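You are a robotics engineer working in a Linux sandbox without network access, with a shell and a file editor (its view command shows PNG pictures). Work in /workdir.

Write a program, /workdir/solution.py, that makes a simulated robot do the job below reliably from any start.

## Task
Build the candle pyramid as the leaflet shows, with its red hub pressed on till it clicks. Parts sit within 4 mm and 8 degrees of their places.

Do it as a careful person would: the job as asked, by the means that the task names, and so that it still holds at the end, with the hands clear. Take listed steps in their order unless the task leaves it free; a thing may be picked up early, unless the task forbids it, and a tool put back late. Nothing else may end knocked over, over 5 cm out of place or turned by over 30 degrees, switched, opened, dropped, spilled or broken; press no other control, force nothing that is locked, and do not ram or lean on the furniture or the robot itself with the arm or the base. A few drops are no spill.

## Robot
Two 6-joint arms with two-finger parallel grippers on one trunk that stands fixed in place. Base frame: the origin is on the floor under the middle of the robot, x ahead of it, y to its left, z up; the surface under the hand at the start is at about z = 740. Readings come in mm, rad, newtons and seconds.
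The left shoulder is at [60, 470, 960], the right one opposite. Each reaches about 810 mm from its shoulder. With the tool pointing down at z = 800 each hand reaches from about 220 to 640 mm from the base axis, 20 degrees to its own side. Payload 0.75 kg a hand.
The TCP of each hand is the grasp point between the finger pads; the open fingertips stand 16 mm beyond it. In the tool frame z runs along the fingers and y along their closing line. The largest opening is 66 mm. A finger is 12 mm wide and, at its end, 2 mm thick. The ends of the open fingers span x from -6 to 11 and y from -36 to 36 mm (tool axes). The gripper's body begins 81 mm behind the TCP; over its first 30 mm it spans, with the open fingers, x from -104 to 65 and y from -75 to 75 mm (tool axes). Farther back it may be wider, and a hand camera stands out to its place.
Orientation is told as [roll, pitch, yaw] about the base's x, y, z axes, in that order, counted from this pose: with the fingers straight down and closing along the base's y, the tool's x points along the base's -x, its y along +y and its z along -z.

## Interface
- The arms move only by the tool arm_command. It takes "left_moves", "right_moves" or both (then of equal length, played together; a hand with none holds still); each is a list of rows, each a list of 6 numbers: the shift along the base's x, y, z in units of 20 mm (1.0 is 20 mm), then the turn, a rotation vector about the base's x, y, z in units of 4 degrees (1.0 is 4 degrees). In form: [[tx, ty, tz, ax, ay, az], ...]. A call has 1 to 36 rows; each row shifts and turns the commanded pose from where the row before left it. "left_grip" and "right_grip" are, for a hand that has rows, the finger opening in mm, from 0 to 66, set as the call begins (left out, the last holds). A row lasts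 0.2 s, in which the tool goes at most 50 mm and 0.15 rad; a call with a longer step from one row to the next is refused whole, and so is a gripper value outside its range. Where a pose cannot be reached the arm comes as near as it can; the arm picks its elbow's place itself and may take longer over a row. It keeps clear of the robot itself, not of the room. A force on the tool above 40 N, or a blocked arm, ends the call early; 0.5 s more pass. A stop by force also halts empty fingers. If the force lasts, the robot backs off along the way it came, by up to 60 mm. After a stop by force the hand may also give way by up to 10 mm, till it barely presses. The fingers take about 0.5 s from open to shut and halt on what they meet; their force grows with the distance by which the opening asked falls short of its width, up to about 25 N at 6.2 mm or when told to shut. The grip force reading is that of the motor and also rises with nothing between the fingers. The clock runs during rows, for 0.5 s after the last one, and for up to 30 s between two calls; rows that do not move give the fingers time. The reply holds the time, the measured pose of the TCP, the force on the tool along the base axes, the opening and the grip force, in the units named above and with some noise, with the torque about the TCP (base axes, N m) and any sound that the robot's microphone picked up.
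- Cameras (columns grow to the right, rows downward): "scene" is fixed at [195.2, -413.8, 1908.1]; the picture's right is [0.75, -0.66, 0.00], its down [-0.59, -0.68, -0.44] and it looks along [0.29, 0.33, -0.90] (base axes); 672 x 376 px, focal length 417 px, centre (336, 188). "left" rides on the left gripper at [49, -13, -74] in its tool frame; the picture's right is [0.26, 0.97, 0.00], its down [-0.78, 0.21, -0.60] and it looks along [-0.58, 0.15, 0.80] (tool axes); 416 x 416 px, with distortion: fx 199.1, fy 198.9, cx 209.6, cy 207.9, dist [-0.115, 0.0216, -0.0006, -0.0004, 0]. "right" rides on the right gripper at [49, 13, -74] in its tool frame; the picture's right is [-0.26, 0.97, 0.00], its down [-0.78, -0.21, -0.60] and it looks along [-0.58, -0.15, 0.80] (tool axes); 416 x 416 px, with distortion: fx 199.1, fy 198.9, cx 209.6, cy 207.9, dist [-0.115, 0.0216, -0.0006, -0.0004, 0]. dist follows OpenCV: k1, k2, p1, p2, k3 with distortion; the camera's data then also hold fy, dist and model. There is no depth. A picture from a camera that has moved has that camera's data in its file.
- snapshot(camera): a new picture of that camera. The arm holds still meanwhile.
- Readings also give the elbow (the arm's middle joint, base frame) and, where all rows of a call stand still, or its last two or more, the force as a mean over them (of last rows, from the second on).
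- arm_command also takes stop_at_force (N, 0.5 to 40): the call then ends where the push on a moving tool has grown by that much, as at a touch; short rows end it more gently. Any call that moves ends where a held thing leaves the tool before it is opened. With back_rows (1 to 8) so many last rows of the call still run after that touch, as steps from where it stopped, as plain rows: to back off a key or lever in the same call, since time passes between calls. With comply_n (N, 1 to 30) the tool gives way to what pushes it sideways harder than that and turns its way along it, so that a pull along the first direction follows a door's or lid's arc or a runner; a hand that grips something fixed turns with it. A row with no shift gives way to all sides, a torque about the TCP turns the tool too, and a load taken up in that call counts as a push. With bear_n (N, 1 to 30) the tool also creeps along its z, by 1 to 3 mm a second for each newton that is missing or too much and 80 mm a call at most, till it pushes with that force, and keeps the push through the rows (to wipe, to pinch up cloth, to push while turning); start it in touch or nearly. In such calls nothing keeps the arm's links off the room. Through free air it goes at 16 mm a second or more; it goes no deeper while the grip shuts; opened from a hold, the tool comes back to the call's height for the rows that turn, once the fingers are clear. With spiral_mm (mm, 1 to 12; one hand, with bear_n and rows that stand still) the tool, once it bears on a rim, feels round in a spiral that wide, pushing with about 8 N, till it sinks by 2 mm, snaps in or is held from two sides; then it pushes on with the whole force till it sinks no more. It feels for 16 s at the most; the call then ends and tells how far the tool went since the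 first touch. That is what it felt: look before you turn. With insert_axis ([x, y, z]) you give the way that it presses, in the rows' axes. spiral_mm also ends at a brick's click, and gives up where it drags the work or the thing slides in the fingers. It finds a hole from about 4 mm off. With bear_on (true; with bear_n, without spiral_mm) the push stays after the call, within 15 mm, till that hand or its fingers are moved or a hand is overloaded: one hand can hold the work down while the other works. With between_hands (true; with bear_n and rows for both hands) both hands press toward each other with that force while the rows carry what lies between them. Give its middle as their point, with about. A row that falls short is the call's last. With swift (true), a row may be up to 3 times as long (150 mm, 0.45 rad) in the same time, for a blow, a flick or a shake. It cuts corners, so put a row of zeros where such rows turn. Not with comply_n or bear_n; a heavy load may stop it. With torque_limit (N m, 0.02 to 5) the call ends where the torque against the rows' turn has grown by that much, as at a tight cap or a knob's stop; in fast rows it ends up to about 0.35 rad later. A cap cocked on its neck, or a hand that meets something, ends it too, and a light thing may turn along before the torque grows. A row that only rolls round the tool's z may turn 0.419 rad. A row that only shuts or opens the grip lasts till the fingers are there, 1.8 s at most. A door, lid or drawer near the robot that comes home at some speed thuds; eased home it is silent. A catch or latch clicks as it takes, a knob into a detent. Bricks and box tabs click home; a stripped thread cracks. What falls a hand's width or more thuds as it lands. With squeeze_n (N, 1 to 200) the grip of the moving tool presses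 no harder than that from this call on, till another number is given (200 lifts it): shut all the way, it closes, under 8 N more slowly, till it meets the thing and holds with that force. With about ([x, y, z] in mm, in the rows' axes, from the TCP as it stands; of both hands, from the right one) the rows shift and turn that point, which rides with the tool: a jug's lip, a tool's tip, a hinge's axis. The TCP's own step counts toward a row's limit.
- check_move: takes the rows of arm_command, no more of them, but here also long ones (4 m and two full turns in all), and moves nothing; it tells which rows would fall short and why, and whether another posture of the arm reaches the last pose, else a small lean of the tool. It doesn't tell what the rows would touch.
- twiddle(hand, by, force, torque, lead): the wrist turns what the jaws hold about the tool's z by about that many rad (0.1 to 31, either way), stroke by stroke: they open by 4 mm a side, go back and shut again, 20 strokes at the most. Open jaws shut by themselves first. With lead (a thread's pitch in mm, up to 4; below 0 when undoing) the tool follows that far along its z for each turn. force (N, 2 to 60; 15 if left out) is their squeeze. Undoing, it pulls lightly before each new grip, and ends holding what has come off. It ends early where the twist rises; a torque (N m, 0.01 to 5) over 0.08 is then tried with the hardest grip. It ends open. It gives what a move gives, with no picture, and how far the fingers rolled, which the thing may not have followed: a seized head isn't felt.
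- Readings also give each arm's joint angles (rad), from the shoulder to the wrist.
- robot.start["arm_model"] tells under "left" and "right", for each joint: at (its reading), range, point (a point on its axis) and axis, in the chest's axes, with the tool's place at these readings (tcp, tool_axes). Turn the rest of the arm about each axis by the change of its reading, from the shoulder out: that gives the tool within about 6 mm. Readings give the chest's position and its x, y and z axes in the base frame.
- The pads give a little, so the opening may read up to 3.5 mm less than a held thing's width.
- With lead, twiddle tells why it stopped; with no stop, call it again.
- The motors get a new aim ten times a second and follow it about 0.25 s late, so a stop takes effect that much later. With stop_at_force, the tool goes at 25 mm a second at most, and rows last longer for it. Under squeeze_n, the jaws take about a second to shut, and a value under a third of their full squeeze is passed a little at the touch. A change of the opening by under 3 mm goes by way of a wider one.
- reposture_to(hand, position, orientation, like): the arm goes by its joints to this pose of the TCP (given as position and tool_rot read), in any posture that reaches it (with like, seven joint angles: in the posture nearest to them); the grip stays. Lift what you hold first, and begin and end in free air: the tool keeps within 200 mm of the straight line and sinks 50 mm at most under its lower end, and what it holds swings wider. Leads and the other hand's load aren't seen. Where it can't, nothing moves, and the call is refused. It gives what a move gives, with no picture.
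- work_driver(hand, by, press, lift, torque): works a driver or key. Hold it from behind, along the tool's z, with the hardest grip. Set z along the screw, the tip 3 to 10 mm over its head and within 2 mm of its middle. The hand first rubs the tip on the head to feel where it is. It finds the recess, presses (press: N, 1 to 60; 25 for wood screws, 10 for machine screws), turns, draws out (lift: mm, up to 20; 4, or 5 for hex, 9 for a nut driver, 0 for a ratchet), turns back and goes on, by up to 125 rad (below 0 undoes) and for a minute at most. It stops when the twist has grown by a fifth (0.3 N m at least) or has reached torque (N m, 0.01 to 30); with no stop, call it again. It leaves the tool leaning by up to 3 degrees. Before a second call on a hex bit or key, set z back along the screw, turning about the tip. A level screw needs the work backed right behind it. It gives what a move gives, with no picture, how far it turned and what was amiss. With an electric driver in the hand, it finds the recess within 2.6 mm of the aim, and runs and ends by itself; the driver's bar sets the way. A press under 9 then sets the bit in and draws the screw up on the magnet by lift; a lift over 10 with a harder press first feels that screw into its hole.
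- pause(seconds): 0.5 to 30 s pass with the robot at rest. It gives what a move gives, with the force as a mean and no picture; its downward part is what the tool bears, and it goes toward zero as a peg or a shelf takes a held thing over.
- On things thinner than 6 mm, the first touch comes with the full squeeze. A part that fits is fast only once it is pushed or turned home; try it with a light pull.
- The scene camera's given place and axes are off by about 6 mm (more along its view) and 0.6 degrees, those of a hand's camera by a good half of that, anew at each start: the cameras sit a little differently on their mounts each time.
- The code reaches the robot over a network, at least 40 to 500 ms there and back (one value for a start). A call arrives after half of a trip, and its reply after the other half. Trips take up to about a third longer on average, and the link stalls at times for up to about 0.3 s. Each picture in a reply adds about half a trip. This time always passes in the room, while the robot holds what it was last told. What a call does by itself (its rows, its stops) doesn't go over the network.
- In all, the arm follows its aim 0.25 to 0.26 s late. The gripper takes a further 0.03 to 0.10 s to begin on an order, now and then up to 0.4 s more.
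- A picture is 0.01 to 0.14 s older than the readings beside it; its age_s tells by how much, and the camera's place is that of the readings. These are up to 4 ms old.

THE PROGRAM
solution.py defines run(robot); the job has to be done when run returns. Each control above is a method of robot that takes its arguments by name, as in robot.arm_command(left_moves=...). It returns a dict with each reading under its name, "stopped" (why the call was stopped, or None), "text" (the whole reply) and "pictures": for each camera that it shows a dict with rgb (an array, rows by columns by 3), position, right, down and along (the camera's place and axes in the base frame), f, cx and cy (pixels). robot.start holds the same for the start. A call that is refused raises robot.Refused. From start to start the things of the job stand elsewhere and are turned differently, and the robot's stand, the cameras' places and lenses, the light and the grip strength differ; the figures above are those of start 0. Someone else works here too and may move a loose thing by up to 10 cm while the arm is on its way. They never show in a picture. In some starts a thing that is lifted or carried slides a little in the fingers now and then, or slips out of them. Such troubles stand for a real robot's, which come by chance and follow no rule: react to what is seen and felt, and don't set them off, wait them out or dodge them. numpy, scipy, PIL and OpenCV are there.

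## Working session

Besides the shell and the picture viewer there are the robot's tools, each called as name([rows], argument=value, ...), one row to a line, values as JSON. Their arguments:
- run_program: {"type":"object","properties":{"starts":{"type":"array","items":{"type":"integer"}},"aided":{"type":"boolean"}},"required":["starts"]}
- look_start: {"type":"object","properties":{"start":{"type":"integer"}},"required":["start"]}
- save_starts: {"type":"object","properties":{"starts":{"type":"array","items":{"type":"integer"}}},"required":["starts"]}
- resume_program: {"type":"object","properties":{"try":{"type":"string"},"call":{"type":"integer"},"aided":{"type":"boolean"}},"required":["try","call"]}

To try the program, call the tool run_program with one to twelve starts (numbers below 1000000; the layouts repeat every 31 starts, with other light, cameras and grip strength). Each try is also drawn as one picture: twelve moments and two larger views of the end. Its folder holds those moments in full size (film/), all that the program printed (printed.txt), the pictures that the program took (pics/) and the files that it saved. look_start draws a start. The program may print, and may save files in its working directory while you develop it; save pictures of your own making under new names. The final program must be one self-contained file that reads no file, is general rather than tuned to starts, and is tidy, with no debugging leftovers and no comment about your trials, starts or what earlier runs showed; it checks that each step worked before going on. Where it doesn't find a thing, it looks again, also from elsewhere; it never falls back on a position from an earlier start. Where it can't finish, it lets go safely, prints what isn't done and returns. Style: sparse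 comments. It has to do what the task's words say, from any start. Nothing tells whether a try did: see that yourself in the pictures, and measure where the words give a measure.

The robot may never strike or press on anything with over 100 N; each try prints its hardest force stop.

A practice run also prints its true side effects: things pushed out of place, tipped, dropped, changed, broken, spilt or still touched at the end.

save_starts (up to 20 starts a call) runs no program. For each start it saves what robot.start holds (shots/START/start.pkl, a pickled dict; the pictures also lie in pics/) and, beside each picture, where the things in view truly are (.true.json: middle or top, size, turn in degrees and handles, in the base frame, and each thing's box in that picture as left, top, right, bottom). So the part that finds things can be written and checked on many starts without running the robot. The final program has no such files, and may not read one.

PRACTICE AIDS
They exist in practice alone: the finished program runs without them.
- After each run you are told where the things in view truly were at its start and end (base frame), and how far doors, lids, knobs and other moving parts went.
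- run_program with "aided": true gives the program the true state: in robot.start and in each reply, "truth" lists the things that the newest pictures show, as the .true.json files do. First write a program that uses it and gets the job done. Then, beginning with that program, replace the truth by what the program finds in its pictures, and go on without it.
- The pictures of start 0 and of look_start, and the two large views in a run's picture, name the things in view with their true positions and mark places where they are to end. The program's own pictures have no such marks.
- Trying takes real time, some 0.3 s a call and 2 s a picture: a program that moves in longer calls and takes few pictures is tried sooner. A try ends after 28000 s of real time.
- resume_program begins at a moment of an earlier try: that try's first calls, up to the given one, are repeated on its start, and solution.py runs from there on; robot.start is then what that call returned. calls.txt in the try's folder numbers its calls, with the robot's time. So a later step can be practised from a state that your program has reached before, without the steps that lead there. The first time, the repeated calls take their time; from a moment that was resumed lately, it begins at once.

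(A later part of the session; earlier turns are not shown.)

```bash
cd /workdir && cat src/i_plan.py
```

```text
# ---------------------------------------------------------------- grips and seats

BACK_OFF, HOVER = 45, 18


class Part:
    """How a kind of part is held and where it sits.

    A hold is (point, finger depth beyond it, tilts of the tool, cost, roll about x).  Rolled holds serve to shift a
    part that no plain hold gets at.  `entry` is how far the part goes into its seat.
    """

    def __init__(self, shape, thickness, opening, turns, holds, host=None, seats=(), entry=0.0, rise=None, azimuths=(0,)):
        self.thickness, self.opening, self.host, self.seats = thickness, opening, host, list(seats)
        self.entry, self.rise = entry, (rise or entry) + HOVER
        self.period = 2 * np.pi / turns if turns < 24 else 0
        self.turns = turned(np.arange(turns) * 2 * np.pi / turns)
        # A vane may be let go a little rolled, since it sinks back.
        self.releases = Pose([(0, 0, 0), (0, -0.7, 0.7)], rot_x(vec(0, -11) * DEG)) if shape is VANE else self.turns
        rows = [(*point, depth, tilt, flip, roll, azimuth, cost) for point, depth, tilts, cost, roll in holds
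                for tilt, flip, azimuth in itertools.product(tilts, (0, 1), azimuths)]
        *point, depth, tilt, flip, roll, azimuth, costs = np.array(rows).T
        costs += 0.3 * ((np.minimum(np.abs(tilt), 100) - 40) / 30) ** 2 + 0.4 * (tilt < 0) + 0.5 * flip
        R = rot_x(roll * DEG) @ tool_axes(azimuth * DEG, tilt * DEG, flip * np.pi)
        grips = Pose(np.transpose(point) - R @ PAD + R[..., 2] * depth[:, None], R)
        balls = hand_balls(opening)[hand_balls(opening)[:, 2] < -60]
        free = shape.gaps(grips(balls[:, :3]), balls[:, 3]) > 1
        for back in (0, 5, 10, 20):
            free &= (roll == 0) | (fingers(opening).gaps((grips * backed(back)).inv()(shape.skin), 0) > 1)
        self.grips, self.costs, self.plain = grips[free], costs[free], roll[free] == 0


def on_axis(height, depth, tilts, cost=0.0):
    return (0, 0, height), depth, tilts, cost, 0


ASKEW = (45, 60, 75, 90, 115, 135)
VANE_HOLDS = [
    *[((x, 0, 5), 0, range(-60, 61, 15), (x / 19) ** 2, 0) for x in (3, 12, 21)],
    *[((x, 0, 4.6), 3 - abs(tilt) / 12, [tilt], 1 + bool(face) + abs(off) / 20, face + off) for x in (3, 12, 18, 26)
      for tilt in range(-48, 49, 8) for face in (0, 90, 270) for off in (-30, -22, -14, -5, 5, 14, 22, 30)],
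    *[((0, 0, -5), 0, range(-45, 46, 15), 1 + abs(off) / 20, 180 + off) for off in (-20, -10, 0, 10, 20)]]
TAB_WIDTH = 6.3
PARTS = dict(
    base=Part(BASE, 15, 40, 3, [on_axis(32, 6, (15, 30, 45))], azimuths=range(0, 120, 15)),
    turntable=Part(TURNTABLE, 13, 40, 24, [on_axis(88, 7, (35, 50, 65, 80)), on_axis(70, 7, (50, 65, 80), 0.15)], "base", [Pose((0, 0, 20))], 20),
    tree=Part(TREE, 27, 46, 24, [on_axis(22, 5, (15, 30, *ASKEW))], "turntable", [Pose((*xy, 29.7)) for xy in TREE_HOLES], 7.3),
    pillar=Part(PILLAR, 13, 34, 24, [on_axis(z, 7, (30, 45, 60, 75), (z - 70) / 200) for z in (70, 105, 130)] + [on_axis(105, 2.5, ASKEW, 1)],
                "base", [Pose((*xy, 8)) for xy in PILLAR_HOLES], 12),
    yoke=Part(YOKE, 12, 30, 3, [((0, r, 5.5), 0.5, (20, 30, 40, 50), 0, 0) for r in (34, 44)], "base", [Pose((0, 0, 170))], 12, 60, [-90]),
    candle=Part(CANDLE, 12, 34, 24, [on_axis(52, 7, (15, 30, 45, 60, 75)), on_axis(48, 2, ASKEW, 1)],
                "base", [Pose((*xy, 23.8)) for xy in CUPS], 12.7),
    hub=Part(HUB, 62.5, OPEN, 24, [on_axis(16, 6, (30, 45, 60, 75))], "turntable", [Pose((0, 0, 195))], 13),
    vane=Part(VANE, 8, 19, 1, VANE_HOLDS, "hub", SLOTS, 16.4))


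def strain(q):
    """A cost for joints near their limits, which grows steeply in the last bit before their stops."""
    margin = np.minimum(q - JOINT_LOW, JOINT_HIGH - q)
    cost = np.maximum(1 - margin / vec(0.2, 0.2, 0.6, 0.4, 0.3, 0.4), 0) ** 2 @ vec(1, 1, 2, 1, 1, 1)
    excess = np.maximum(-margin.min(-1), 0)
    return np.where(excess < 0.036, cost + 150 * excess, np.inf)


def cheapest(options):
    """The option (cost, ...) with the least finite cost, or None."""
    return min((option for option in options if np.isfinite(option[0])), key=lambda option: option[0], default=None)


class Planner(Mover):
    turns = 0

    def access(self, arm, body, poses, grips, rise, wanted=True):
        """Costs [pose, grip] of holding a body there, with room to leave upward with it and backward without it.

        A hand that would be tucked under the vanes is hard to get out, which costs extra.
        """
        part = PARTS[body.kind]
        tools = poses[:, None] * grips
        stations = [tools * backed(BACK_OFF * s) for s in (0, 0.4, 1)] + [tools.shifted(EZ * rise * s) for s in (0.5, 1) if rise]
        q = np.array([arm.solve(station) for station in stations])
        least = 1 if body is arm.held else 3
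        cost = np.where(wanted & (np.ptp(q, axis=0) < 0.9).all(-1), strain(q).max(0), np.inf)
        cost += sum(2 * (np.abs(q - posture).max(-1) < 0.2).any(0) for posture in arm.balked)
        cost += norm((q[0] - arm.ready) * JOINT_COST, axis=-1) / 1500 + self.random.random(cost.shape) * self.unrest
        room = np.full(cost.shape, 12.0)
        for k, station in enumerate(q):
            ok = np.isfinite(cost) & (room > least)
            if ok.any():
                width = part.opening if k < 3 else part.thickness
                room[ok] = np.minimum(room[ok], self.clearance(arm, station[ok], width, False, [body], 12, False, True))
        cost = np.where(room > least, cost + (1 - room / 12) ** 2, np.inf)
        ok = np.isfinite(cost) & (tools.p[..., 2] < TABLE_Z + 150)
        if ok.any() and self.seated("vane"):
            overhead = [self.clearance(arm, arm.solve(tools[ok].shifted(EZ * up)), None, False, [body], 20, False) for up in (75, 110, 150)]
            cost[ok] += np.clip(20 - np.min(overhead, 0), 0, 30) / 7
        return cost

    def takings(self, arm, body, pose=None, wanted=True):
        """For each grip, the cost of taking a body with it and the tool's pose on the body."""
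        part = PARTS[body.kind]
        cost = self.access(arm, body, (pose or body.pose) * part.turns, part.grips, 40, wanted)
        return cost.min(0) + part.costs, part.turns[cost.argmin(0)] * part.grips

    def settings(self, arm, body, goal, rise, wanted=True):
        """For each grip, or the one that the body is held with, the cost of setting it at a goal and its pose there."""
        part = PARTS[body.kind]
        grips = body.local.inv()[None] if body is arm.held else part.grips
        if goal.p[2] > TABLE_Z + 100:
            wanted = wanted & (np.abs(grips.R[:, 2, 1]) < 0.25) & (grips.R[:, 2, 2] < 0.3)
        cost = self.access(arm, body, goal * part.turns, grips, rise, wanted)
        return cost.min(0), goal * part.turns[cost.argmin(0)]

    def release(self, arm, place):
        """The cost and the pose of letting go at a place on the table."""
        poses = place * PARTS[arm.held.kind].releases
        cost = self.access(arm, arm.held, poses, arm.held.local.inv()[None], 30)[:, 0] + norm(poses.p - place.p, axis=1)
        return cost.min(), poses[cost.argmin()]

    def taking(self, bodies, rolled=True):
        """The easiest way to take up one of these bodies, as (cost, arm, body, grip)."""
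        for plain in (True, False)[:1 + rolled]:
            best = cheapest((costs.min() + 0.5 * body.failures, arm, body, grips[costs.argmin()]) for arm in self.arms.values()
                            for body in bodies for costs, grips in [self.takings(arm, body, None, PARTS[body.kind].plain == plain)])
            if best:
                return best
        return None

    @contextlib.contextmanager
    def supposing(self, angle=0.0, due=None, gone=(), empty=None):
        """Plans as if the rotor were turned, the pyramid built up to a body that is due, some bodies gone or a hand empty."""
        states = {node: dict(vars(node)) for node in [*self.bodies, *self.arms.values()]}
        if empty:
            empty.held = None
        self.rotor.local = turned(angle) * self.rotor.local
        for body in gone:
            body.shape = None
        for kind in STEPS[:STEPS.index(due.kind) + (due.kind == "vane")] if due else ():
            for body, seat in zip([body for body in self.of_kind(kind) if not body.seat and body is not due], self.free_seats(kind)):
                body.parent, body.local, body.seat = self.host(kind), seat, seat
        try:
            yield
        finally:
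            for node, state in states.items():
                vars(node).update(state)

    def next_step(self):
        return next((kind for kind in STEPS if self.free_seats(kind)), None)

    def loose(self, *kinds):
        return [body for body in self.of_kind(*kinds) if not body.seat and not body.lost]

    def blocker(self, body):
        """The loose part that keeps both hands from this one, if there is one."""
        others = sorted(set(self.loose(*STEPS)) - {body}, key=lambda other: norm(other.pose(other.shape.centre) - body.pose.p))
        for k, other in enumerate(others[:5]):
            with self.supposing(gone=others[:k + 1]):
                if self.taking([body]) or self.shoving(body):
                    return other
        return None

    def seatings(self, body, wanted):
        """Costs of seating a body with each wanted grip of each arm, as {(arm, seat, turn of the rotor): costs}."""
        costs, tried = {}, set()
        for angle in sorted(np.arange(-160, 181, 20) * DEG, key=abs) if self.can_turn(body.kind) else [0]:
            effort = (0.4 + 0.6 * self.turns) * bool(angle) + 0.2 * abs(angle)
            with self.supposing(angle):
                for (arm, grips), seat in itertools.product(wanted.items(), self.free_seats(body.kind)):
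                    direction = arm, round((heading(seat.p) + angle) / DEG) % 360
                    if np.any(grips) and direction not in tried:
                        tried.add(direction)
                        goal = self.host(body.kind).pose * seat
                        costs[arm, seat, angle] = self.settings(arm, body, goal, PARTS[body.kind].rise, grips)[0] + effort
        return costs

    def can_turn(self, kind):
        return kind == "tree" or kind == "vane" and bool(self.seated(kind))

    def plan(self, kind, sources):
        """For each seat that can be filled, the best way as (cost, arm, body, grip, seat, turn of the rotor)."""
        takings = {(arm, body): self.takings(arm, body, None, PARTS[kind].plain) for arm in self.arms.values() for body in sources}
        wanted = {arm: np.isfinite([takings[arm, body][0] for body in sources]).any(0) for arm in self.arms.values()}
        options = []
        for (arm, seat, angle), setting in self.seatings(sources[0], wanted).items():
            for body in sources:
                total = takings[arm, body][0] + setting + 0.5 * body.failures + 3 * bool(body.seat)
                options.append((total.min(), arm, body, takings[arm, body][1][total.argmin()], seat, angle))
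        plans = [cheapest(option for option in options if option[4] is seat) for seat in self.free_seats(kind)]
        return [plan for plan in plans if plan]

    def twisting(self, arm, angle):
        """The best grip for turning the rotor by its column, as (cost, arm, grip)."""
        rotor, part = self.rotor, PARTS["turntable"]
        grips = part.turns[:, None] * part.grips
        cost, start = np.broadcast_to(part.costs, grips.p.shape[:-1]), arm.solve(rotor.pose * grips)
        for share in (0, 0.5, 1.1):
            with self.supposing(angle * share):
                cost = cost + self.access(arm, rotor, rotor.pose * part.turns, part.grips, 0, np.isfinite(cost)) / 2
                cost[np.abs(arm.solve(rotor.pose * grips) - start).max(-1) > 2.2] = np.inf
        return cost.min(), arm, grips[np.unravel_index(cost.argmin(), cost.shape)]

    def nudging(self, arm, angle):
        """The best way for shut fingers to push a seated vane round, as (cost, arm, poses of the tool)."""
        way = np.sign(angle)
        gaps = [heading(vane.pose.R[:, 0]) - way * 30 * DEG for vane in self.seated("vane")]
        gap, azimuth, tilt, roll = combinations(gaps, np.arange(-90, 91, 30) * DEG, vec(15, 30, 45) * DEG, np.arange(4) * np.pi / 2)
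        arcs = np.linspace(0, angle + way * 14 * DEG, 7)
        tools = Pose(self.hub.pose((0, 0, 33)) + 100 * level(gap + arcs[:, None]), tool_axes(azimuth, tilt, roll)) * Pose((-1, 0, 16))
        stations = [(arcs[k], arm.solve(tools[k] * backed(back))) for k, back in ((0, 0), (6, 0), (2, 0), (4, 0), (0, 60), (6, 60))]
        q = np.array([station for _, station in stations])
        cost = np.where((np.ptp(q, axis=0) < 1.2).all(-1), strain(q).max(0) + norm((q[0] - arm.ready) * JOINT_COST, axis=-1) / 1000, np.inf)
        room = np.full(len(cost), 12.0)
        for arc, station in stations:
            ok = np.isfinite(cost) & (room > 5)
            with self.supposing(arc):
                room[ok] = np.minimum(room[ok], self.clearance(arm, station[ok], 0, False, (), 12, False) if ok.any() else 0)
        cost = np.where(room > 5, cost + 2 * (1 - room / 12) ** 2 + self.random.random(len(cost)) * self.unrest, np.inf)
        return cost.min(), arm, tools[:, cost.argmin()]

    def handing(self, giver):
        """Where the other hand can best take over a part that is held from below, as (cost, pose, grip)."""
        body, taker, part = giver.held, self.other(giver), PARTS[giver.held.kind]
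        held = body.local.inv()[None]
        facing = part.plain & (part.grips.R[..., 2] @ held.R[0, :, 2] < -0.6)
        grips = part.grips[facing]
        draws = self.random.uniform((270, -300, TABLE_Z + 100, -np.pi, 0, -np.pi), (520, 300, TABLE_Z + 350, *[np.pi] * 3), (4000, 6))
        poses = Pose(draws[:, :3], tool_axes(*draws[:, 3:].T))
        aside = np.maximum(280 - norm((poses.p - self.base.pose.p)[:, :2], axis=1), 0) / 50 + (poses.p[:, 2] - TABLE_Z) / 300
        cost = strain(giver.solve(poses * held)) + strain(taker.solve(poses[:, None] * grips)).min(1, initial=np.inf) + aside
        best = np.argsort(cost)[:60]
        cost = self.access(giver, body, poses[best], held, 0) + self.access(taker, body, poses[best], grips, 0)
        cost += part.costs[facing] + aside[best, None] + grips.R[..., 2] @ held.R[0, :, 2] * 3
        return cheapest((cost[k, j], poses[best[k]], grips[j]) for k, j in np.ndindex(cost.shape))

    def room_around(self, body, poses, cap):
        """The room between a body at each pose and the other things; none beyond the part of the table that they span."""
        points = poses(body.shape.skin)
        room = self.distances(points.reshape(-1, 3), np.full(points.size // 3, float(cap)), [body]).reshape(points.shape[:-1]).min(-1)
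        return room * ((points[..., :2] @ self.table[:, :2].T + self.table[:, 2]).max((-2, -1)) < 10)

    def stopovers(self, arm, body, grips):
        """Free places on the table for a part, each with the costs of putting it there with these grips and seating it later."""
        part, places, draw = PARTS[body.kind], [], np.random.default_rng(self.setbacks)
        needs = dict.fromkeys(self.arms.values(), np.full(len(part.costs), np.inf))
        with self.supposing(due=None if body.kind == self.next_step() else body, empty=arm):
            for (taker, _, _), costs in self.seatings(body, dict.fromkeys(needs, part.plain)).items():
                needs[taker] = np.minimum(needs[taker], costs + part.costs)
        rests = [rest for rest in RESTS if rest.kind == body.kind and rest.on_table]
        usual, rare = ([rest.pose for rest in rests if rest.rare == rare] for rare in (False, True))
        anyhow = [Pose(-EZ * (body.shape.corners @ R[2]).min(), R) for R in (body.pose.R, tool_axes(0, 0.5, 0) @ grips.R[0].T)]
        for poses in (usual, rare, anyhow):
            for pose in poses:
                count = 1500 if len(part.turns.p) > 3 else 10000
                spots = Pose(draw.uniform((250, -400, TABLE_Z), (580, 560, TABLE_Z), (count, 3)), rot_z(draw.uniform(0, 2 * np.pi, count))) * pose
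                spots = spots[self.distances(spots(body.shape.centre[None])[:, 0], np.full(count, 30.0), [body]) > 22]
                cost = strain(arm.solve(spots[:, None, None] * part.releases[::4, None] * grips)).min((1, 2))
                spots, cost = spots[np.isfinite(cost)], cost[np.isfinite(cost)]
                cost += np.min([(strain(taker.solve(spots[:, None, None] * part.turns[::4, None] * part.grips[need < 20])) + need[need < 20])
                                .min((1, 2), initial=20) for taker, need in needs.items()], 0)
                cost += np.maximum(250 - norm(spots.p - self.base.pose.p, axis=1), 0) / 40 + draw.random(len(cost))
                cost += self.remoteness(spots)
                spots = spots[np.argsort(cost)]
                for first in range(0, len(cost), 40):
                    if sum(costs.min() < 6 for costs, _ in places) > 5 or len(places) > 150:
                        break
                    places += self.rated(arm, body, grips, spots[first:first + 40], needs)
            if places:
                break
        return sorted(places, key=lambda place: place[0].min())[:10]

    def rated(self, arm, body, grips, spots, needs):
        """Those stopovers at which there is room for the part and the hand."""
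        part, room = PARTS[body.kind], self.room_around(body, spots, 50)
        spots, room = spots[room > 14], room[room > 14]
        if not len(room):
            return []
        costs = self.access(arm, body, (spots[:, None] * part.releases).flat(), grips, 30).reshape(len(room), -1, len(grips.p)).min(1)
        with self.supposing(due=body, empty=arm):
            onward = np.min([(self.access(taker, body, (spots[:, None] * part.turns).flat(), part.grips, 40, need < 20) + need)
                             .reshape(len(room), -1).min(1, initial=16) for taker, need in needs.items()], 0)
        costs += (onward - room / 50 + self.remoteness(spots))[:, None]
        return [(cost, spot) for cost, spot in zip(costs, spots) if np.isfinite(cost.min())]

    def remoteness(self, spots):
        return np.maximum(np.min([norm(spots.p - arm.shoulder, axis=1) for arm in self.arms.values()], 0) - 580, 0) / 30

    def site_cost(self, pose):
        """How awkward it is for the two arms to build on a base that stands here."""
        left, right = (norm((pose.p - self.arms[name].shoulder)[:2]) for name in HANDS)
        askew = abs(wrap(heading(pose.R[:, 0]) - 30 * DEG, 120 * DEG))
        cups = pose(np.column_stack([CUPS, np.zeros(3)]))
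        far_cup = norm((cups[cups[:, 1].argmax()] - self.arms["left"].shoulder)[:2])
        extra = np.interp(left, (675, 705), (0, 3.5)) + 20 * (pose.tilt() > 2.5 * DEG)
        return extra + np.maximum(vec(left - 560, right - 590, far_cup - 685, askew / DEG - 15), 0) @ (1 / vec(50, 40, 15, 12))

    def base_sites(self):
        """The best free places for the base, each with a cost."""
        places = []
        for x, y in zip(*combinations(np.arange(340, 600, 10.0), np.arange(-220, 140, 10.0))):
            place = min((Pose((x, y, TABLE_Z), rot_z(yaw * DEG)) for yaw in (30, 42)), key=self.site_cost)
            room = self.room_around(self.base, place, 40)
            if room > 10:
                places.append((self.site_cost(place) + 2 * (1 - room / 40) ** 2, place))
        return sorted(places, key=lambda place: place[0])[:12]

    def shoving(self, body):
        """A way for shut fingertips to push a lying vane to where it can be taken, as (cost, arm, pose, stroke)."""
        if body.kind != "vane" or body.pose.tilt() < 15 * DEG:
            return None
        azimuth, tilt, roll = combinations(np.arange(-80, 81, 10) * DEG, np.arange(10, 56, 5) * DEG, np.arange(4) * np.pi / 2)
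        hands = Pose(R=tool_axes(azimuth, tilt, roll)) * Pose(-PAD)
        middle = body.pose((52, 0, 4))
        skin = body.pose(body.shape.skin) - middle
        options = []
        for angle, length in itertools.product((0, 12, 60, 90, 120, 168, 180, 192, 240, 270, 300, 348), (35, 60)):
            way = level(heading(body.pose.R[:, 0]) + angle * DEG)
            moved = [body.pose.shifted(way * length * share) for share in (0, 0.3, 0.6, 1)]
            rooms = [self.room_around(body, pose, 20) for pose in moved]
            gap = 20 - (skin[np.abs(skin @ cross(EZ, way)) < 8] @ way).min()
            start, stroke = hands.shifted(vec(*(middle - gap * way)[:2], TABLE_Z + 3)), way * (length + 16)
            for arm in self.arms.values() if min(rooms[1:]) >= min(rooms[0], 4) else ():
                q = np.array([arm.solve(start.shifted(step)) for step in (0, stroke / 2, stroke, 35 * EZ, stroke + 35 * EZ)])
                cost = strain(q).max(0) + tilt / 2
                best = np.argsort(cost)[:min(np.isfinite(cost).sum(), 60)]
                if len(best):
                    room = np.min([self.clearance(arm, station[best], 0, False, [body], 12, False) for station in q], 0)
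                    cost = np.where(room > -1, cost[best] - room / 4, np.inf)
                    if np.isfinite(cost.min()):
                        gain = np.subtract(*[min(norm(pose((20, 0, 0)) - taker.shoulder) for taker in self.arms.values()) for pose in moved[::3]])
                        onward = min(30 - gain / 5 if gain > 15 else np.inf, *[self.takings(taker, body, moved[-1])[0].min() for taker in self.arms.values()])
                        options.append((cost.min() + onward - rooms[-1] / 10, arm, start[best[cost.argmin()]], stroke))
        return cheapest(options)

    def watch(self, arm, target, points, distance=150, across=None):
        """Brings a free hand's camera to where it sees most of these points, if need be across another line of sight."""
        q, distances, directions = self.viewpoints(arm, target, distance * vec(1, 1.3, 1.8, 2.4), vec(20, 35, 50) * DEG)
        cost = np.log(distances) + np.abs(directions[:, 2] + 0.5) + 0.5 * strain(q) + self.random.random(len(q)) * self.unrest
        if across is not None:
            cost += 1.5 * (directions @ unit(across * (1, 1, 0))) ** 2
        worker = self.other(arm)
        scene = [(worker.shape, worker.pose), *worker.solids(arm.name)]
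        scene += [(body.shape, body.pose) for body in self.bodies if not body.lost and body is not worker.held]
        cameras = arm.pose_at(q) * arm.camera.local
        for point in points:
            rays = cameras.p - point
            local = (cameras.inv() * Pose(point)).p
            hidden = np.abs(local[:, :2]).max(1) > 0.95 * local[:, 2]
            hidden |= cast(scene, point, rays / norm(rays, axis=1, keepdims=True))[0] < distances
            own = [(shape, arm.camera.local.inv()) for shape in (fingers(OPEN - 6), hand_body(OPEN))]
            hidden |= cast(own, np.zeros(3), local / norm(local, axis=1, keepdims=True))[1] >= 0
            cost += 4 / len(points) * hidden
        self.travel_to_best(arm, q, cost, 22)
```

```bash
cd /workdir && cat src/h_motion.py
```

```text
# ---------------------------------------------------------------- moving

JOINT_COST = vec(450, 450, 350, 170, 200, 130)
OPEN = 66


class Trouble(Exception):
    """A step that did not work and has to be tried in another way."""


def within_limits(q):
    return ((q > JOINT_LOW) & (q < JOINT_HIGH)).all(-1)


def joint_line(a, b, step):
    count = int(norm((b - a) * JOINT_COST) / step) + 1
    return a + (b - a) * np.arange(1, count + 1)[:, None] / count


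class Mover(Eyes):
    def __init__(self, robot):
        super().__init__(robot)
        self.random = np.random.default_rng(0)
        self.last = robot.start
        self.floor, self.heard = TABLE_Z, ""
        self.unrest = 0.0
        self.table = np.zeros((1, 3))

    def other(self, arm):
        return self.arms[OTHER[arm.name]]

    def call(self, control, **arguments):
        self.last = getattr(self.robot, control)(**arguments)
        self.heard += str(self.last.get("heard") or "")
        for arm in self.arms.values():
            arm.read(self.last)
        return self.last

    def check_holds(self):
        for arm in self.arms.values():
            body = arm.held
            if body and arm.width < min(0.4 * PARTS[body.kind].thickness, 4):
                arm.held = None
                self.lose(body)
                raise Trouble(f"the {body.kind} slipped out")

    def look(self, name, bodies=None):
        pic = self.develop(name, self.robot.snapshot(camera=name)["pictures"][name])
        self.study(pic, bodies)
        return pic

    def distances(self, points, far, ignore):
        """How far each point is from the things and the robot's stand, exact up to its own limit."""
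        solids = [(body.shape, body.pose) for body in self.bodies if body.shape and body not in ignore]
        low, high = points.min(0) - 100, points.max(0) + 100
        for shape, pose in solids + [(STAND, Pose())]:
            centre = pose(shape.centre)
            if norm(centre - np.clip(centre, low, high)) < shape.radius:
                d = points - centre
                near = np.flatnonzero(np.einsum("ij,ij->i", d, d) < np.maximum(shape.radius + far, 0) ** 2)
                far[near] = shape.distance(pose.local(points[near]), far[near])
        return far

    def clearance(self, arm, q, width=None, load=None, ignore=(), cap=40.0, partner=True, fine=False):
        """For each row of joint angles, the room between this arm and everything else, up to a cap.

        For fine work the fingertips' room counts several times, since their place is known best.
        """
        if load is None and arm.held:
            load = arm.held.shape, arm.held.local
        centres, radii = arm.balls(q, arm.width if width is None else width, load)
        points, radii = centres.reshape(-1, 3), np.tile(radii, len(q))
        other = self.other(arm)
        far = self.distances(points, np.minimum(points[:, 2] - self.floor, cap + radii), [*ignore, arm.held, partner or other.held])
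        if partner:
            low, high = points.min(0) - 100, points.max(0) + 100
            theirs, sizes = other.balls(other.q[None], other.width)
            for centre, size in zip(theirs[0][sizes > 5], sizes[sizes > 5] + 20):
                if norm(centre - np.clip(centre, low, high)) < size:
                    d = points - centre
                    far = np.minimum(far, np.sqrt(np.einsum("ij,ij->i", d, d)) - size)
        return ((far - radii) * (np.maximum(7 / radii, 1) if fine else 1)).reshape(len(q), -1).min(1)

    def play(self, arm, path, free=True, settle=1, **options):
        """Runs one arm along a path of joint readings; tells whether it ran to the end."""
        start = arm.settled()
        rows = [row.tolist() for row in arm.rows(path)] + [[0] * 6] * settle
        for first in range(0, len(rows), 36):
            reply = self.call("arm_command", **{arm.name + "_moves": rows[first:first + 36]}, **options)
            if reply["stopped"] or "out of reach" in reply["text"]:
                arm.aim, arm.way = arm.q + arm.sag, np.zeros(6)
                arm.command = arm.read_pose(arm.aim)
                arm.lead_cov[:, 0, 0] += 0.01 ** 2
                self.check_holds()
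                arm.balked.append(arm.q)
                return False
        self.check_holds()
        if free:
            arm.learn_lead(start)
        return True

    def grip(self, arm, width, **options):
        return self.call("arm_command", **{arm.name + "_moves": [[0] * 6], arm.name + "_grip": float(width)}, **options)

    def line(self, arm, goal, step):
        """Joint readings along the straight way to a pose."""
        start = arm.pose_at(arm.settled())
        twist = start.twist_to(goal)
        count = int(max(norm(twist[:3]), 250 * norm(twist[3:])) / step) + 1
        path = np.array([arm.solve(start.moved(twist * k / count)) for k in range(1, count + 1)])
        if (np.abs(np.diff([arm.q, *path], axis=0)) > 1).any() or (path[:, 2] < 0.3).any():
            raise Trouble("out of reach")
        return path

    def slide(self, arm, goal, step=20, **options):
        return self.play(arm, self.line(arm, goal, step), **options)

    def reach(self, arm, goal, tolerance=0.8, point=(0, 0, 0), step=15, weights=vec(1, 1, 1)):
        """Slides to a pose and corrects until a point of the tool is there."""
        for k in range(7):
            if norm((arm.pose(point) - goal(point)) * weights) < tolerance * (1 + 0.15 * k) and norm(rotvec(arm.pose.R @ goal.R.T)) < DEG:
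                break
            if not self.slide(arm, goal, step):
                raise Trouble("the arm was stopped")

    def lower(self, arm, goal, step, wobble=0.0):
        """Slides into contact; the wrist may circle meanwhile to work a peg into its hole."""
        path = self.line(arm, goal, step)
        phase = np.arange(len(path)) * 1.1
        size = wobble / HAND * np.minimum(np.arange(len(path))[::-1] / 3, 1)
        sideways = size * np.sin(phase) / np.sin(path[:, 4])
        path[:, 3:] += np.column_stack([sideways, size * np.cos(phase), -sideways * np.cos(path[:, 4])])
        return self.play(arm, path, free=False)

    def relax(self, arm):
        """Takes the strain out of an arm that presses on something."""
        arm.aim, arm.way = arm.q + arm.sag, np.zeros(6)
        self.play(arm, [arm.q], free=False, settle=0)

    def route(self, arm, goal, margin=25):
        """Corners of a free way through joint space: out of the clutter at both ends, and over it between them."""
        ends = np.array([arm.q, goal])
        room, tools = self.clearance(arm, ends), arm.pose_at(ends)

        def free(*corners):
            q = np.vstack([joint_line(a, b, 15) for a, b in zip(corners, corners[1:])])
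            steps = norm((q[:, None] - ends) * JOINT_COST, axis=2)
            need = np.minimum((np.minimum(room * 0.7, room) - 1 + 0.04 * steps).min(1), margin)
            floor = np.minimum((tools.p[:, 2] - 15 + 0.08 * steps).min(1), TABLE_Z + 170)
            return (arm.pose_at(q).p[:, 2] >= floor).all() and (self.clearance(arm, q, cap=margin + 1) >= need).all()

        if free(*ends):
            return [goal]
        sides = []
        for end, tool in zip(ends, tools):
            back, home, away = (unit(way * (1, 1, 0)) for way in (-tool.R[:, 2], arm.shoulder - tool.p, tool.p - self.base.pose.p))
            outs = [arm.solve(tool.shifted(EZ * up + far * way)) for up, far, way in (
                (70, 0, back), (50, 45, back), (10, 50, back), (30, 0, back), (140, 0, back), (60, 100, back),
                (40, 70, home), (100, 120, home), (30, 50, away), (110, 80, away), (15, 30, away))]
            sides.append([[end, out] for out in outs if within_limits(out) and np.abs(out - end).max() < 1 and free(end, out)] + [[end]])
        for attempt in range(200):
            mine, theirs = sides[attempt % 2], sides[1 - attempt % 2]
            if attempt < 8:
                way, step = mine[0], vec(0, -0.18, 0, 0, 0, 0) * (attempt // 2)
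            else:
                way = mine[self.random.integers(len(mine))]
                step = ((arm.ready - way[-1]) * self.random.uniform(-0.2, 1) + self.random.normal(0, 0.2, 6)) * self.random.uniform(0.2, 1)
            corner = np.clip(way[-1] + step, JOINT_LOW, JOINT_HIGH)
            if free(way[-1], corner):
                mine.append(way + [corner])
                for other in (theirs[-1], min(theirs, key=lambda other: norm((other[-1] - corner) * JOINT_COST))):
                    if free(corner, other[-1]):
                        way = (mine[-1] + other[::-1])[::1 - 2 * (attempt % 2)]
                        for k in range(len(way) - 2, 0, -1):
                            if free(way[k - 1], way[k + 1]):
                                del way[k]
                        return way[1:]
        return None

    def travel(self, arm, goal, **options):
        """Goes to a posture; the other arm makes way if need be."""
        other = self.other(arm)
        (mine,), sizes = arm.balls(goal[None], OPEN)
        (theirs,), their_sizes = other.balls(other.q[None], OPEN)
        corners = (norm(mine[:, None] - theirs, axis=2) - sizes[:, None] - their_sizes).min() > 70 and self.route(arm, goal)
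        if not corners:
            self.park(other)
            corners = self.route(arm, goal)
        self.follow(arm, corners, **options)

    def follow(self, arm, corners, **options):
        if not corners:
            raise Trouble("no free way")
        path = [arm.q]
        for corner in corners:
            path += [*joint_line(path[-1], corner, 42), corner]
        if not self.play(arm, np.array(path[1:]), **options):
            raise Trouble("the arm was stopped")

    def park(self, arm):
        """Takes an arm to its rest; the other one goes first if it is in the way."""
        if np.abs(arm.q - arm.ready).max() > 0.1:
            other, corners = self.other(arm), self.route(arm, arm.ready)
            if not corners:
                self.follow(other, self.route(other, other.ready))
            self.follow(arm, corners or self.route(arm, arm.ready))

    def viewpoints(self, arm, target, distances, slopes, azimuths=np.arange(0, 360, 15) * DEG):
        """Joint angles at which the hand's camera faces a point, with the distance and direction of each view."""
        distance, slope, azimuth, roll = combinations(distances, slopes, azimuths, np.arange(-180, 180, 30) * DEG)
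        sight = unit(vec(-0.22, 0, 1))
        R = tool_axes(azimuth, np.pi / 2 - slope, roll)
        direction = R[..., 2]
        R = R @ turn_onto(sight, EZ)
        q = arm.solve(Pose(target - direction * distance[:, None] - R @ arm.camera.local.p, R))
        ok = within_limits(q)
        return q[ok], distance[ok], direction[ok]

    def travel_to_best(self, arm, q, cost, room=30):
        """Goes to the cheapest of these postures that is free and can be got to."""
        q = q[np.argsort(cost + norm((q - arm.q) * JOINT_COST, axis=1) / 1500)[:600]]
        for first in range(0, len(q), 50):
            batch = q[first:first + 50]
            for goal in batch[self.clearance(arm, batch, OPEN) > room][:2]:
                corners = self.route(arm, goal)
                if corners:
                    return self.follow(arm, corners, **{arm.name + "_grip": OPEN})
        raise Trouble("no place for the camera")

    def view(self, arm, target, distance, slope, azimuth=None):
        """Takes the hand's camera as near to the given view as it can get."""
        q, distances, directions = self.viewpoints(arm, target, distance * vec(1, 1.3, 1.7, 2.3), slope + vec(0, -15, 15, -30, 30) * DEG)
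        cost = np.log(distances / distance) * 1.5 + np.abs(np.arcsin(-directions[:, 2]) - slope)
        if azimuth is not None:
            cost += np.abs(wrap(np.arctan2(directions[:, 1], directions[:, 0]) - azimuth)) * np.cos(slope)
        self.travel_to_best(arm, q, cost)

    def in_sight(self, arm, q, points):
        """How well the hand's camera sees each point from each posture, from 0 to 1."""
        cameras = arm.pose_at(q) * arm.camera.local
        local = cameras.inv()(points)
        rays = points - cameras.p[:, None]
        x, _, z = np.moveaxis(arm.pose_at(q).inv()(points) - arm.camera.local.p, -1, 0)
        below_fingers = x > -0.5 * z
        over_stand = rays[..., 2] * (STAND_EDGE[0] - cameras.p[:, :1]) > rays[..., 0] * (STAND_EDGE[1] - cameras.p[:, 2:])
        framed = np.abs(local[..., :2]).max(-1) < local[..., 2]
        return (below_fingers & framed & (over_stand | (cameras.p[:, :1] > STAND_EDGE[0]))) * np.clip(2.6 - norm(rays, axis=2) / 220, 0, 1)

    def search(self, bodies, views):
        """Takes pictures from one place after another until these bodies are surely known."""
        grid = np.column_stack(combinations(np.arange(200, 740, 40.0), np.arange(-700, 600, 40.0), [TABLE_Z + 20]))
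        need = np.ones(len(grid))
        kinds = [kind for kind in COUNTS if any(body.kind == kind for body in bodies)]
        for _ in range(views):
            unsure = [body for body in bodies if not body.sure]
            if not unsure:
                break
            self.floor = max([TABLE_Z] + [rest.top for rest in RESTS for body in unsure if body.lost and rest.kind == body.kind != "leaflet"])
            weight = need * (0.02 + any(body.lost for body in unsure))
            for body in unsure:
                for clue in [body] if body.shape else [rack for rack in self.of_kind("rack") if rack.shape is RACKS.get(body.kind, False)]:
                    spread = 100 if body.lost else 30
                    weight += need ** 0.3 * 3 * np.exp(-0.5 * (norm(grid - clue.pose(clue.shape.centre), axis=1) / spread) ** 2)
            options = []
            for arm in self.arms.values():
                if not arm.held:
                    targets = grid[self.random.choice(len(grid), 12, p=weight ** 2 / (weight ** 2).sum())]
                    q = np.vstack([self.viewpoints(arm, target, vec(300, 400), vec(50, 70) * DEG)[0] for target in targets])
                    q = self.random.permutation(q)[:500]
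                    q = q[(arm.pose_at(q).p[:, 2] > self.floor + 50) & (arm.pose_at(q).p[:, 1] * arm.sign < 0)]
                    if len(q):
                        options.append((arm, q, -2 * np.log(self.in_sight(arm, q, grid) @ weight + 1e-3)))
            try:
                arm, q, cost = min(options, key=lambda option: option[2].min())
                self.travel_to_best(arm, q, cost)
                need *= 1 - 0.75 * self.in_sight(arm, arm.q[None], grid)[0]
                self.discover(self.look(arm.name), kinds)
            except (Trouble, ValueError):
                self.floor = TABLE_Z
                for arm in self.arms.values():
                    self.park(arm)
        self.floor = TABLE_Z

    def survey(self):
        """Finds all things: the large ones from the scene camera, then the rest from the hands' cameras."""
        self.floor = max(rest.top for rest in RESTS if rest.kind != "leaflet")
        for name, arm in self.arms.items():
            self.study(self.develop(name, self.robot.start["pictures"][name]))
            self.play(arm, [arm.q - vec(0, 0.12, 0, 0, 0, 0)])
            self.park(arm)
        self.discover(self.look("scene"), LANDMARKS)
        for arm in self.arms.values():
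            self.view(arm, vec(450, -50, TABLE_Z) if self.base.lost else self.base.pose.p, 350, 60 * DEG)
            self.discover(self.look(arm.name))
            self.park(arm)
        self.search(self.of_kind("base", "leaflet", *STEPS), 9)
        self.search(self.bodies, 2)
        if not all(body.sure for body in self.of_kind(*STEPS)):
            self.thorough = True
            self.search(self.of_kind(*STEPS), 8)
        self.place_racks()
        known = [body.pose(body.shape.corners)[:, :2] for body in self.bodies if body.sure]
        if known:
            self.table = ConvexHull(np.vstack(known)).equations

    def place_racks(self):
        """A row of pillars or candles tells where its rack is, even where little of the rack shows."""
        for kind, middle in ROW_MIDDLES.items():
            row = sorted((body.pose.p * (1, 1, 0) for body in self.of_kind(kind) if body.sure), key=lambda p: -p[1])
            if len(row) == 3 and abs(norm(row[2] - row[0]) - 90) < 8:
                pose = Pose(row[1] + EZ * TABLE_Z, rot_z(heading(row[2] - row[0]))) * Pose((-middle, 0, 0))
                rack = min(self.of_kind("rack"), key=lambda rack: rack.trust - (rack.shape is RACKS[kind]) - 2 * (norm(rack.pose.p - pose.p) < 70))
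                if rack.lost or rack.shape is not RACKS[kind] or norm(rack.pose.p - pose.p) > 12:
                    self.log("rack placed", kind, rack.pose.p.round(), pose.p.round(), rack.trust)  #DEV
                    rack.put(None, pose, variances((5, 5, 1), (0.3, 0.3, 2)))
                    rack.shape, rack.trust = RACKS[kind], 0.4
```

```bash
cd /workdir && grep -n "failures" src/*.py | grep -v "k_build\|i_plan\|j_handle"; grep -n "JOINT_LOW" src/g_world.py src/c_parts.py src/e_filter.py | head -3; cat src/g_world.py
```

```text
src/g_world.py:11:        self.trust, self.failures = -0.1, 0
src/e_filter.py:89:JOINT_LOW = vec(-3.0, -1.75, 0.45, -2.95, 0.25, -2.95)


# ---------------------------------------------------------------- seeing

class Body(Node):
    """A thing on the table, in a hand or on the pyramid.  Once lost it stays an obstacle until it is found again."""

    def __init__(self, known, kind):
        super().__init__(known, Pose(), variances(1, 1))
        self.kind, self.shape, self.seat = kind, None, None
        self.trust, self.failures = -0.1, 0

    @property
    def lost(self):
        return self.trust < 0 or isinstance(self.parent, Body) and self.parent.lost

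    @property
    def sure(self):
        return self.trust > 0.25 or self.parent is not None


class Eyes:
    """Keeps the filter in step with the robot's readings and pictures."""

    def __init__(self, robot):
        self.robot, self.known = robot, Filter()
        self.arms = {name: Arm(self.known, name, robot.start) for name in HANDS}
        told = Picture("scene", robot.start["pictures"]["scene"]).told
        turn = in_axes(told.R)
        self.cameras = {name: arm.camera for name, arm in self.arms.items()}
        self.cameras["scene"] = Node(self.known, told, turn @ variances((6, 6, 12), 0.6) @ turn.T)
        self.whites = {name: [] for name in self.cameras}
        self.bodies = [Body(self.known, kind) for kind, count in COUNTS.items() for _ in range(count)]
        self.base, self.hub, self.rotor = self.of_kind("base", "hub", "turntable")
        self.thorough = False

    def of_kind(self, *kinds):
        return [body for body in self.bodies if body.kind in kinds]

    def seated(self, *kinds):
        return [body for body in self.of_kind(*kinds) if body.seat]

    def sway(self, degrees, turn, lean=(0, 0)):
        """Allows for the rotor having turned, and having leaned over together with the yoke and the pillars."""
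        slopes = np.zeros((len(self.known.cov), 2))
        for body in self.seated("turntable", "pillar", "yoke") if self.seated("yoke") else [self.rotor]:
            slopes[body.index] = np.vstack([-skew(150 * EZ), 0 * np.eye(3)] if body.kind == "yoke" else [0 * np.eye(3), np.eye(3)])[:, :2]
            body.correct(slopes[body.index] @ lean)
            body.loosen(variances((0.3, 0.3, 0.1), 0.3) * degrees ** 2)
        self.known.cov += slopes @ slopes.T * (degrees * DEG) ** 2
        self.rotor.loosen(variances(0, (0, 0, turn)))

    def upright(self, pose):
        """Where something on the rotor would be if the rotor did not lean."""
        rotor = self.rotor.local
        return self.base.pose * Pose((0, 0, rotor.p[2]), turn_onto(rotor.R[:, 2], EZ) @ rotor.R) * self.rotor.pose.inv() * pose

    def wheel_turn(self, pic):
        """The turn of the rotor that best lays the seated vanes on the cream that nothing else explains."""
        vanes, angles = self.seated("vane"), np.arange(-120, 121, 2) * DEG
        blades = np.vstack([vane.seat([(x, 0, 4.8) for x in (50, 65, 80, 95)]) for vane in vanes])
        points = (self.hub.pose * turned(angles))(blades)
        rays = points.reshape(-1, 3) - pic.pose.p
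        depth, _, material = cast(self.scene(pic.name, without=vanes), pic.pose.p, rays / norm(rays, axis=1)[:, None])
        telling = (depth > norm(rays, axis=1)) & (material != CREAM) & (material != PALE)
        score = (pic.lookup(pic.chance(CREAM) - np.float32(0.35), points) * telling.reshape(len(angles), -1)).sum(1) / 2
        return angles[(np.convolve(score, np.ones(5) / 5, "same") - 0.7 * np.abs(angles)).argmax()]

    def scene(self, viewer, first=None, without=()):
        """The solids that a camera may see, led by one node's."""
        nodes = [body for body in self.bodies if not body.lost and body not in without] + list(self.arms.values())
        nodes = [first] * bool(first) + [node for node in nodes if node is not first]
        return ([(node.shape, node.pose) for node in nodes] + [(STAND, Pose())]
                + [solid for arm in self.arms.values() for solid in arm.solids(viewer)])

    def develop(self, name, data):
        pic = Picture(name, data)
        pic.pose = self.cameras[name].pose
        white = pic.table_colour()
        if white is not None:
            self.whites[name].append(white)
        if self.whites[name]:
            pic.white = np.median(self.whites[name], 0)
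        pic.fits = {}
        return pic

    def fit(self, pic, node, slack):
        return Fit(pic, self.scene(pic.name, node), 0, self.known.spread(self.cameras[pic.name], node) + slack)

    def retrace(self, pic, body, fit, gain):
        """Tries whether a body that fits poorly has slid in the fingers, turned with the rotor or been nudged."""
        mover, tries, slack = body, [body.local], variances((6, 6, 2), (3, 3, 6))
        if isinstance(body.parent, Arm):
            tries += [body.local * Pose((0, 0, way * d)) for d in (4, 9, 15) for way in (-1, 1)]
            tries += [Pose(PAD, rot_y(way * a * DEG)) * Pose(-PAD) * body.local for a in (8, 18, 30) for way in (-1, 1)]
            slack = variances(1.5, 3)
        elif body.seat:
            mover, slack = self.rotor, variances((4, 4, 0.8) if body.pose.p[2] > TABLE_Z + 150 else 0.8, (1, 1, 3))
            angles = [0, self.wheel_turn(pic)] if self.seated("vane") else vec(6, -6, 13, -13, 21, -21, 30, -30, 40, -40) * DEG
            tries = [mover.local * Pose(R=rot_z(angle)) for angle in angles]
        best = mover.local
        start = best  #DEV
        first, bar = fit, max(fit.support + gain, 0.62)
        for mover.local in tries:
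            other = self.fit(pic, body, slack)
            if other.support > bar and other.count > max(0.7 * first.count, 30):
                fit, best, bar = other, mover.local, other.support + 0.02
        mover.local = best
        if fit is not first:
            if mover is self.rotor:
                self.sway(1.5, 6)
            else:
                mover.loosen(slack)
            self.log("retraced", body.kind, start.twist_to(best), body.pose.twist_to(fit.pose), first.count, first.support, bar)  #DEV
        return fit

    def measure(self, pic, node, slack=variances(0.7, 0.7), at_work=False):
        """Fits a body or a hand's fingers to the picture and, if the outline is borne out, learns from it."""
        camera = self.cameras[pic.name]
        fit = self.fit(pic, node, slack)
        if at_work and fit.count > 35:
            limit, gain = (0.68, 0.1) if node.seat and node.kind in ("turntable", "hub") else (0.48, 0.2)
            if fit.support < limit:
                fit = self.retrace(pic, node, fit, gain)
        pic.fits[node], fit.good, fit.bad = fit, fit.support > 0.52, fit.count > 25 and fit.support < 0.33
        if fit.good:
            spread = self.known.spread(camera, node)
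            gap = node.pose.twist_to(fit.pose)
            fit.surprise = gap @ np.linalg.solve(np.eye(6) + fit.weight @ (spread + variances(0.3, 0.2)), fit.weight @ gap)
            if fit.surprise > 25 and isinstance(node, Body):
                node.loosen(variances(3, 3))
            self.known.update(camera, node, fit)
            pic.pose = camera.pose
        return fit

    def study(self, pic, bodies=None):
        """Measures the bodies in view, the large ones first, and notes those that are not where they were."""
        if pic.name in self.arms and len(self.whites[pic.name]) < 6:
            self.measure(pic, self.arms[pic.name], variances(0.2, 0.05))
        ranked = []
        for body in self.bodies if bodies is None else bodies:
            if body.shape:
                local = pic.pose.local(body.pose(body.shape.centre))
                size = pic.f[0] * body.shape.radius / norm(local)
                if local[2] + body.shape.radius > 0.5 * norm(local) and size > 14:
                    ranked.append((body.lost, body.kind in ("leaflet", "rack"), -size, len(ranked), body))
        for *_, body in sorted(ranked):
            if COUNTS[body.kind] > 1 and np.trace(self.known.spread(self.cameras[pic.name], body)[:2, :2]) > 16 ** 2:
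                continue
            fit = self.measure(pic, body, at_work=body.kind in ROTOR if body.seat else bodies is not None or body is self.base)
            if not body.parent and (pic.name in self.arms or not 0.25 < fit.support < 0.62):
                body.trust = np.clip(body.trust + fit.evidence, -0.1, 0.8)
        for body in self.seated(*STEPS):
            if body in pic.fits and body.parent in pic.fits and pic.fits[body.parent].good:
                body.trust = np.clip(body.trust + 0.3 * pic.fits[body].good - 0.3 * pic.fits[body].bad, -0.1, 0.8)

    def lose(self, body):
        """Notes that a body is no longer where it was, but probably near."""
        if body.parent:
            body.put(None, Pose((*body.pose.p[:2], TABLE_Z), body.pose.R), variances(1, 1))
        body.trust, body.seat, self.thorough = -0.1, None, True
        self.log("lost", body.kind, body.pose.p.round())  #DEV

    def host(self, kind):
        return self.of_kind(PARTS[kind].host)[0]

    def free_seats(self, kind):
        return [seat for seat in PARTS[kind].seats if all(body.seat is not seat for body in self.bodies)]

    def check_seats(self, pic):
        """Looks whether a lost part has dropped into a seat."""
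        for body in self.bodies:
            if body.shape and body.lost and not body.parent and body.kind in STEPS and (self.host(body.kind).seat or PARTS[body.kind].host == "base"):
                host, before = self.host(body.kind), body.local
                for seat in self.free_seats(body.kind):
                    body.put(host, seat, variances(1.5, 2))
                    if self.measure(pic, body).evidence > 0.08:
                        body.seat, body.trust = seat, 0.4
                        break
                else:
                    body.put(None, before, variances(1, 1))

    def discover(self, pic, kinds=COUNTS):
        """Looks all over a picture for bodies that are lost, or that fit better than those not yet sure."""
        camera, drawn = self.cameras[pic.name], None
        self.check_seats(pic)
        for kind in kinds:
            unsure = [body for body in self.of_kind(kind) if not body.sure]
            if not unsure:
                continue
            poor = [body for body in unsure if body in pic.fits and pic.fits[body].count > 20 and pic.fits[body].support < 0.75]
            rests = [rest for rest in RESTS if rest.kind == kind and (self.thorough or not rest.rare)]
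            slopes, seen_from = camera.slopes(), pic.pose
            scene = self.scene(pic.name, without=poor)
            if drawn != poor:
                owners, drawn = pic.owners(scene), poor
            for fit in detect(pic, scene, owners, rests, len(unsure), slopes @ self.known.cov @ slopes.T):
                pose = camera.pose * seen_from.inv() * fit.pose
                gaps = {body: norm(body.pose(body.shape.centre) - pose(fit.rest.shape.centre)) if body.shape else 150 for body in unsure}
                body = min(unsure, key=lambda body: body.trust + gaps[body] / 1e4 - 2 * (gaps[body] < 25))
                if fit.evidence > body.trust or body in poor and fit.support > pic.fits[body].support + 0.1:
                    unsure.remove(body)
                    drawn = None
                    if body is self.base:
                        pose = min((pose * Pose(R=rot_z(k * 120 * DEG)) for k in range(3)), key=lambda pose: norm(pose.R - body.pose.R))
                    level_pose = Pose((*pose.p[:2], fit.start.p[2]), turn_onto(pose.R @ fit.start.R[2], EZ) @ pose.R)
                    body.put(None, level_pose, fit.cov + variances((60, 60, 0), (0, 0, 20)))
                    body.shape, body.trust = fit.rest.shape, fit.evidence
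                    fit.pose, fit.good = pose, True
                    self.known.update(camera, body, fit)
                    pic.pose, pic.fits[body] = camera.pose, fit
```

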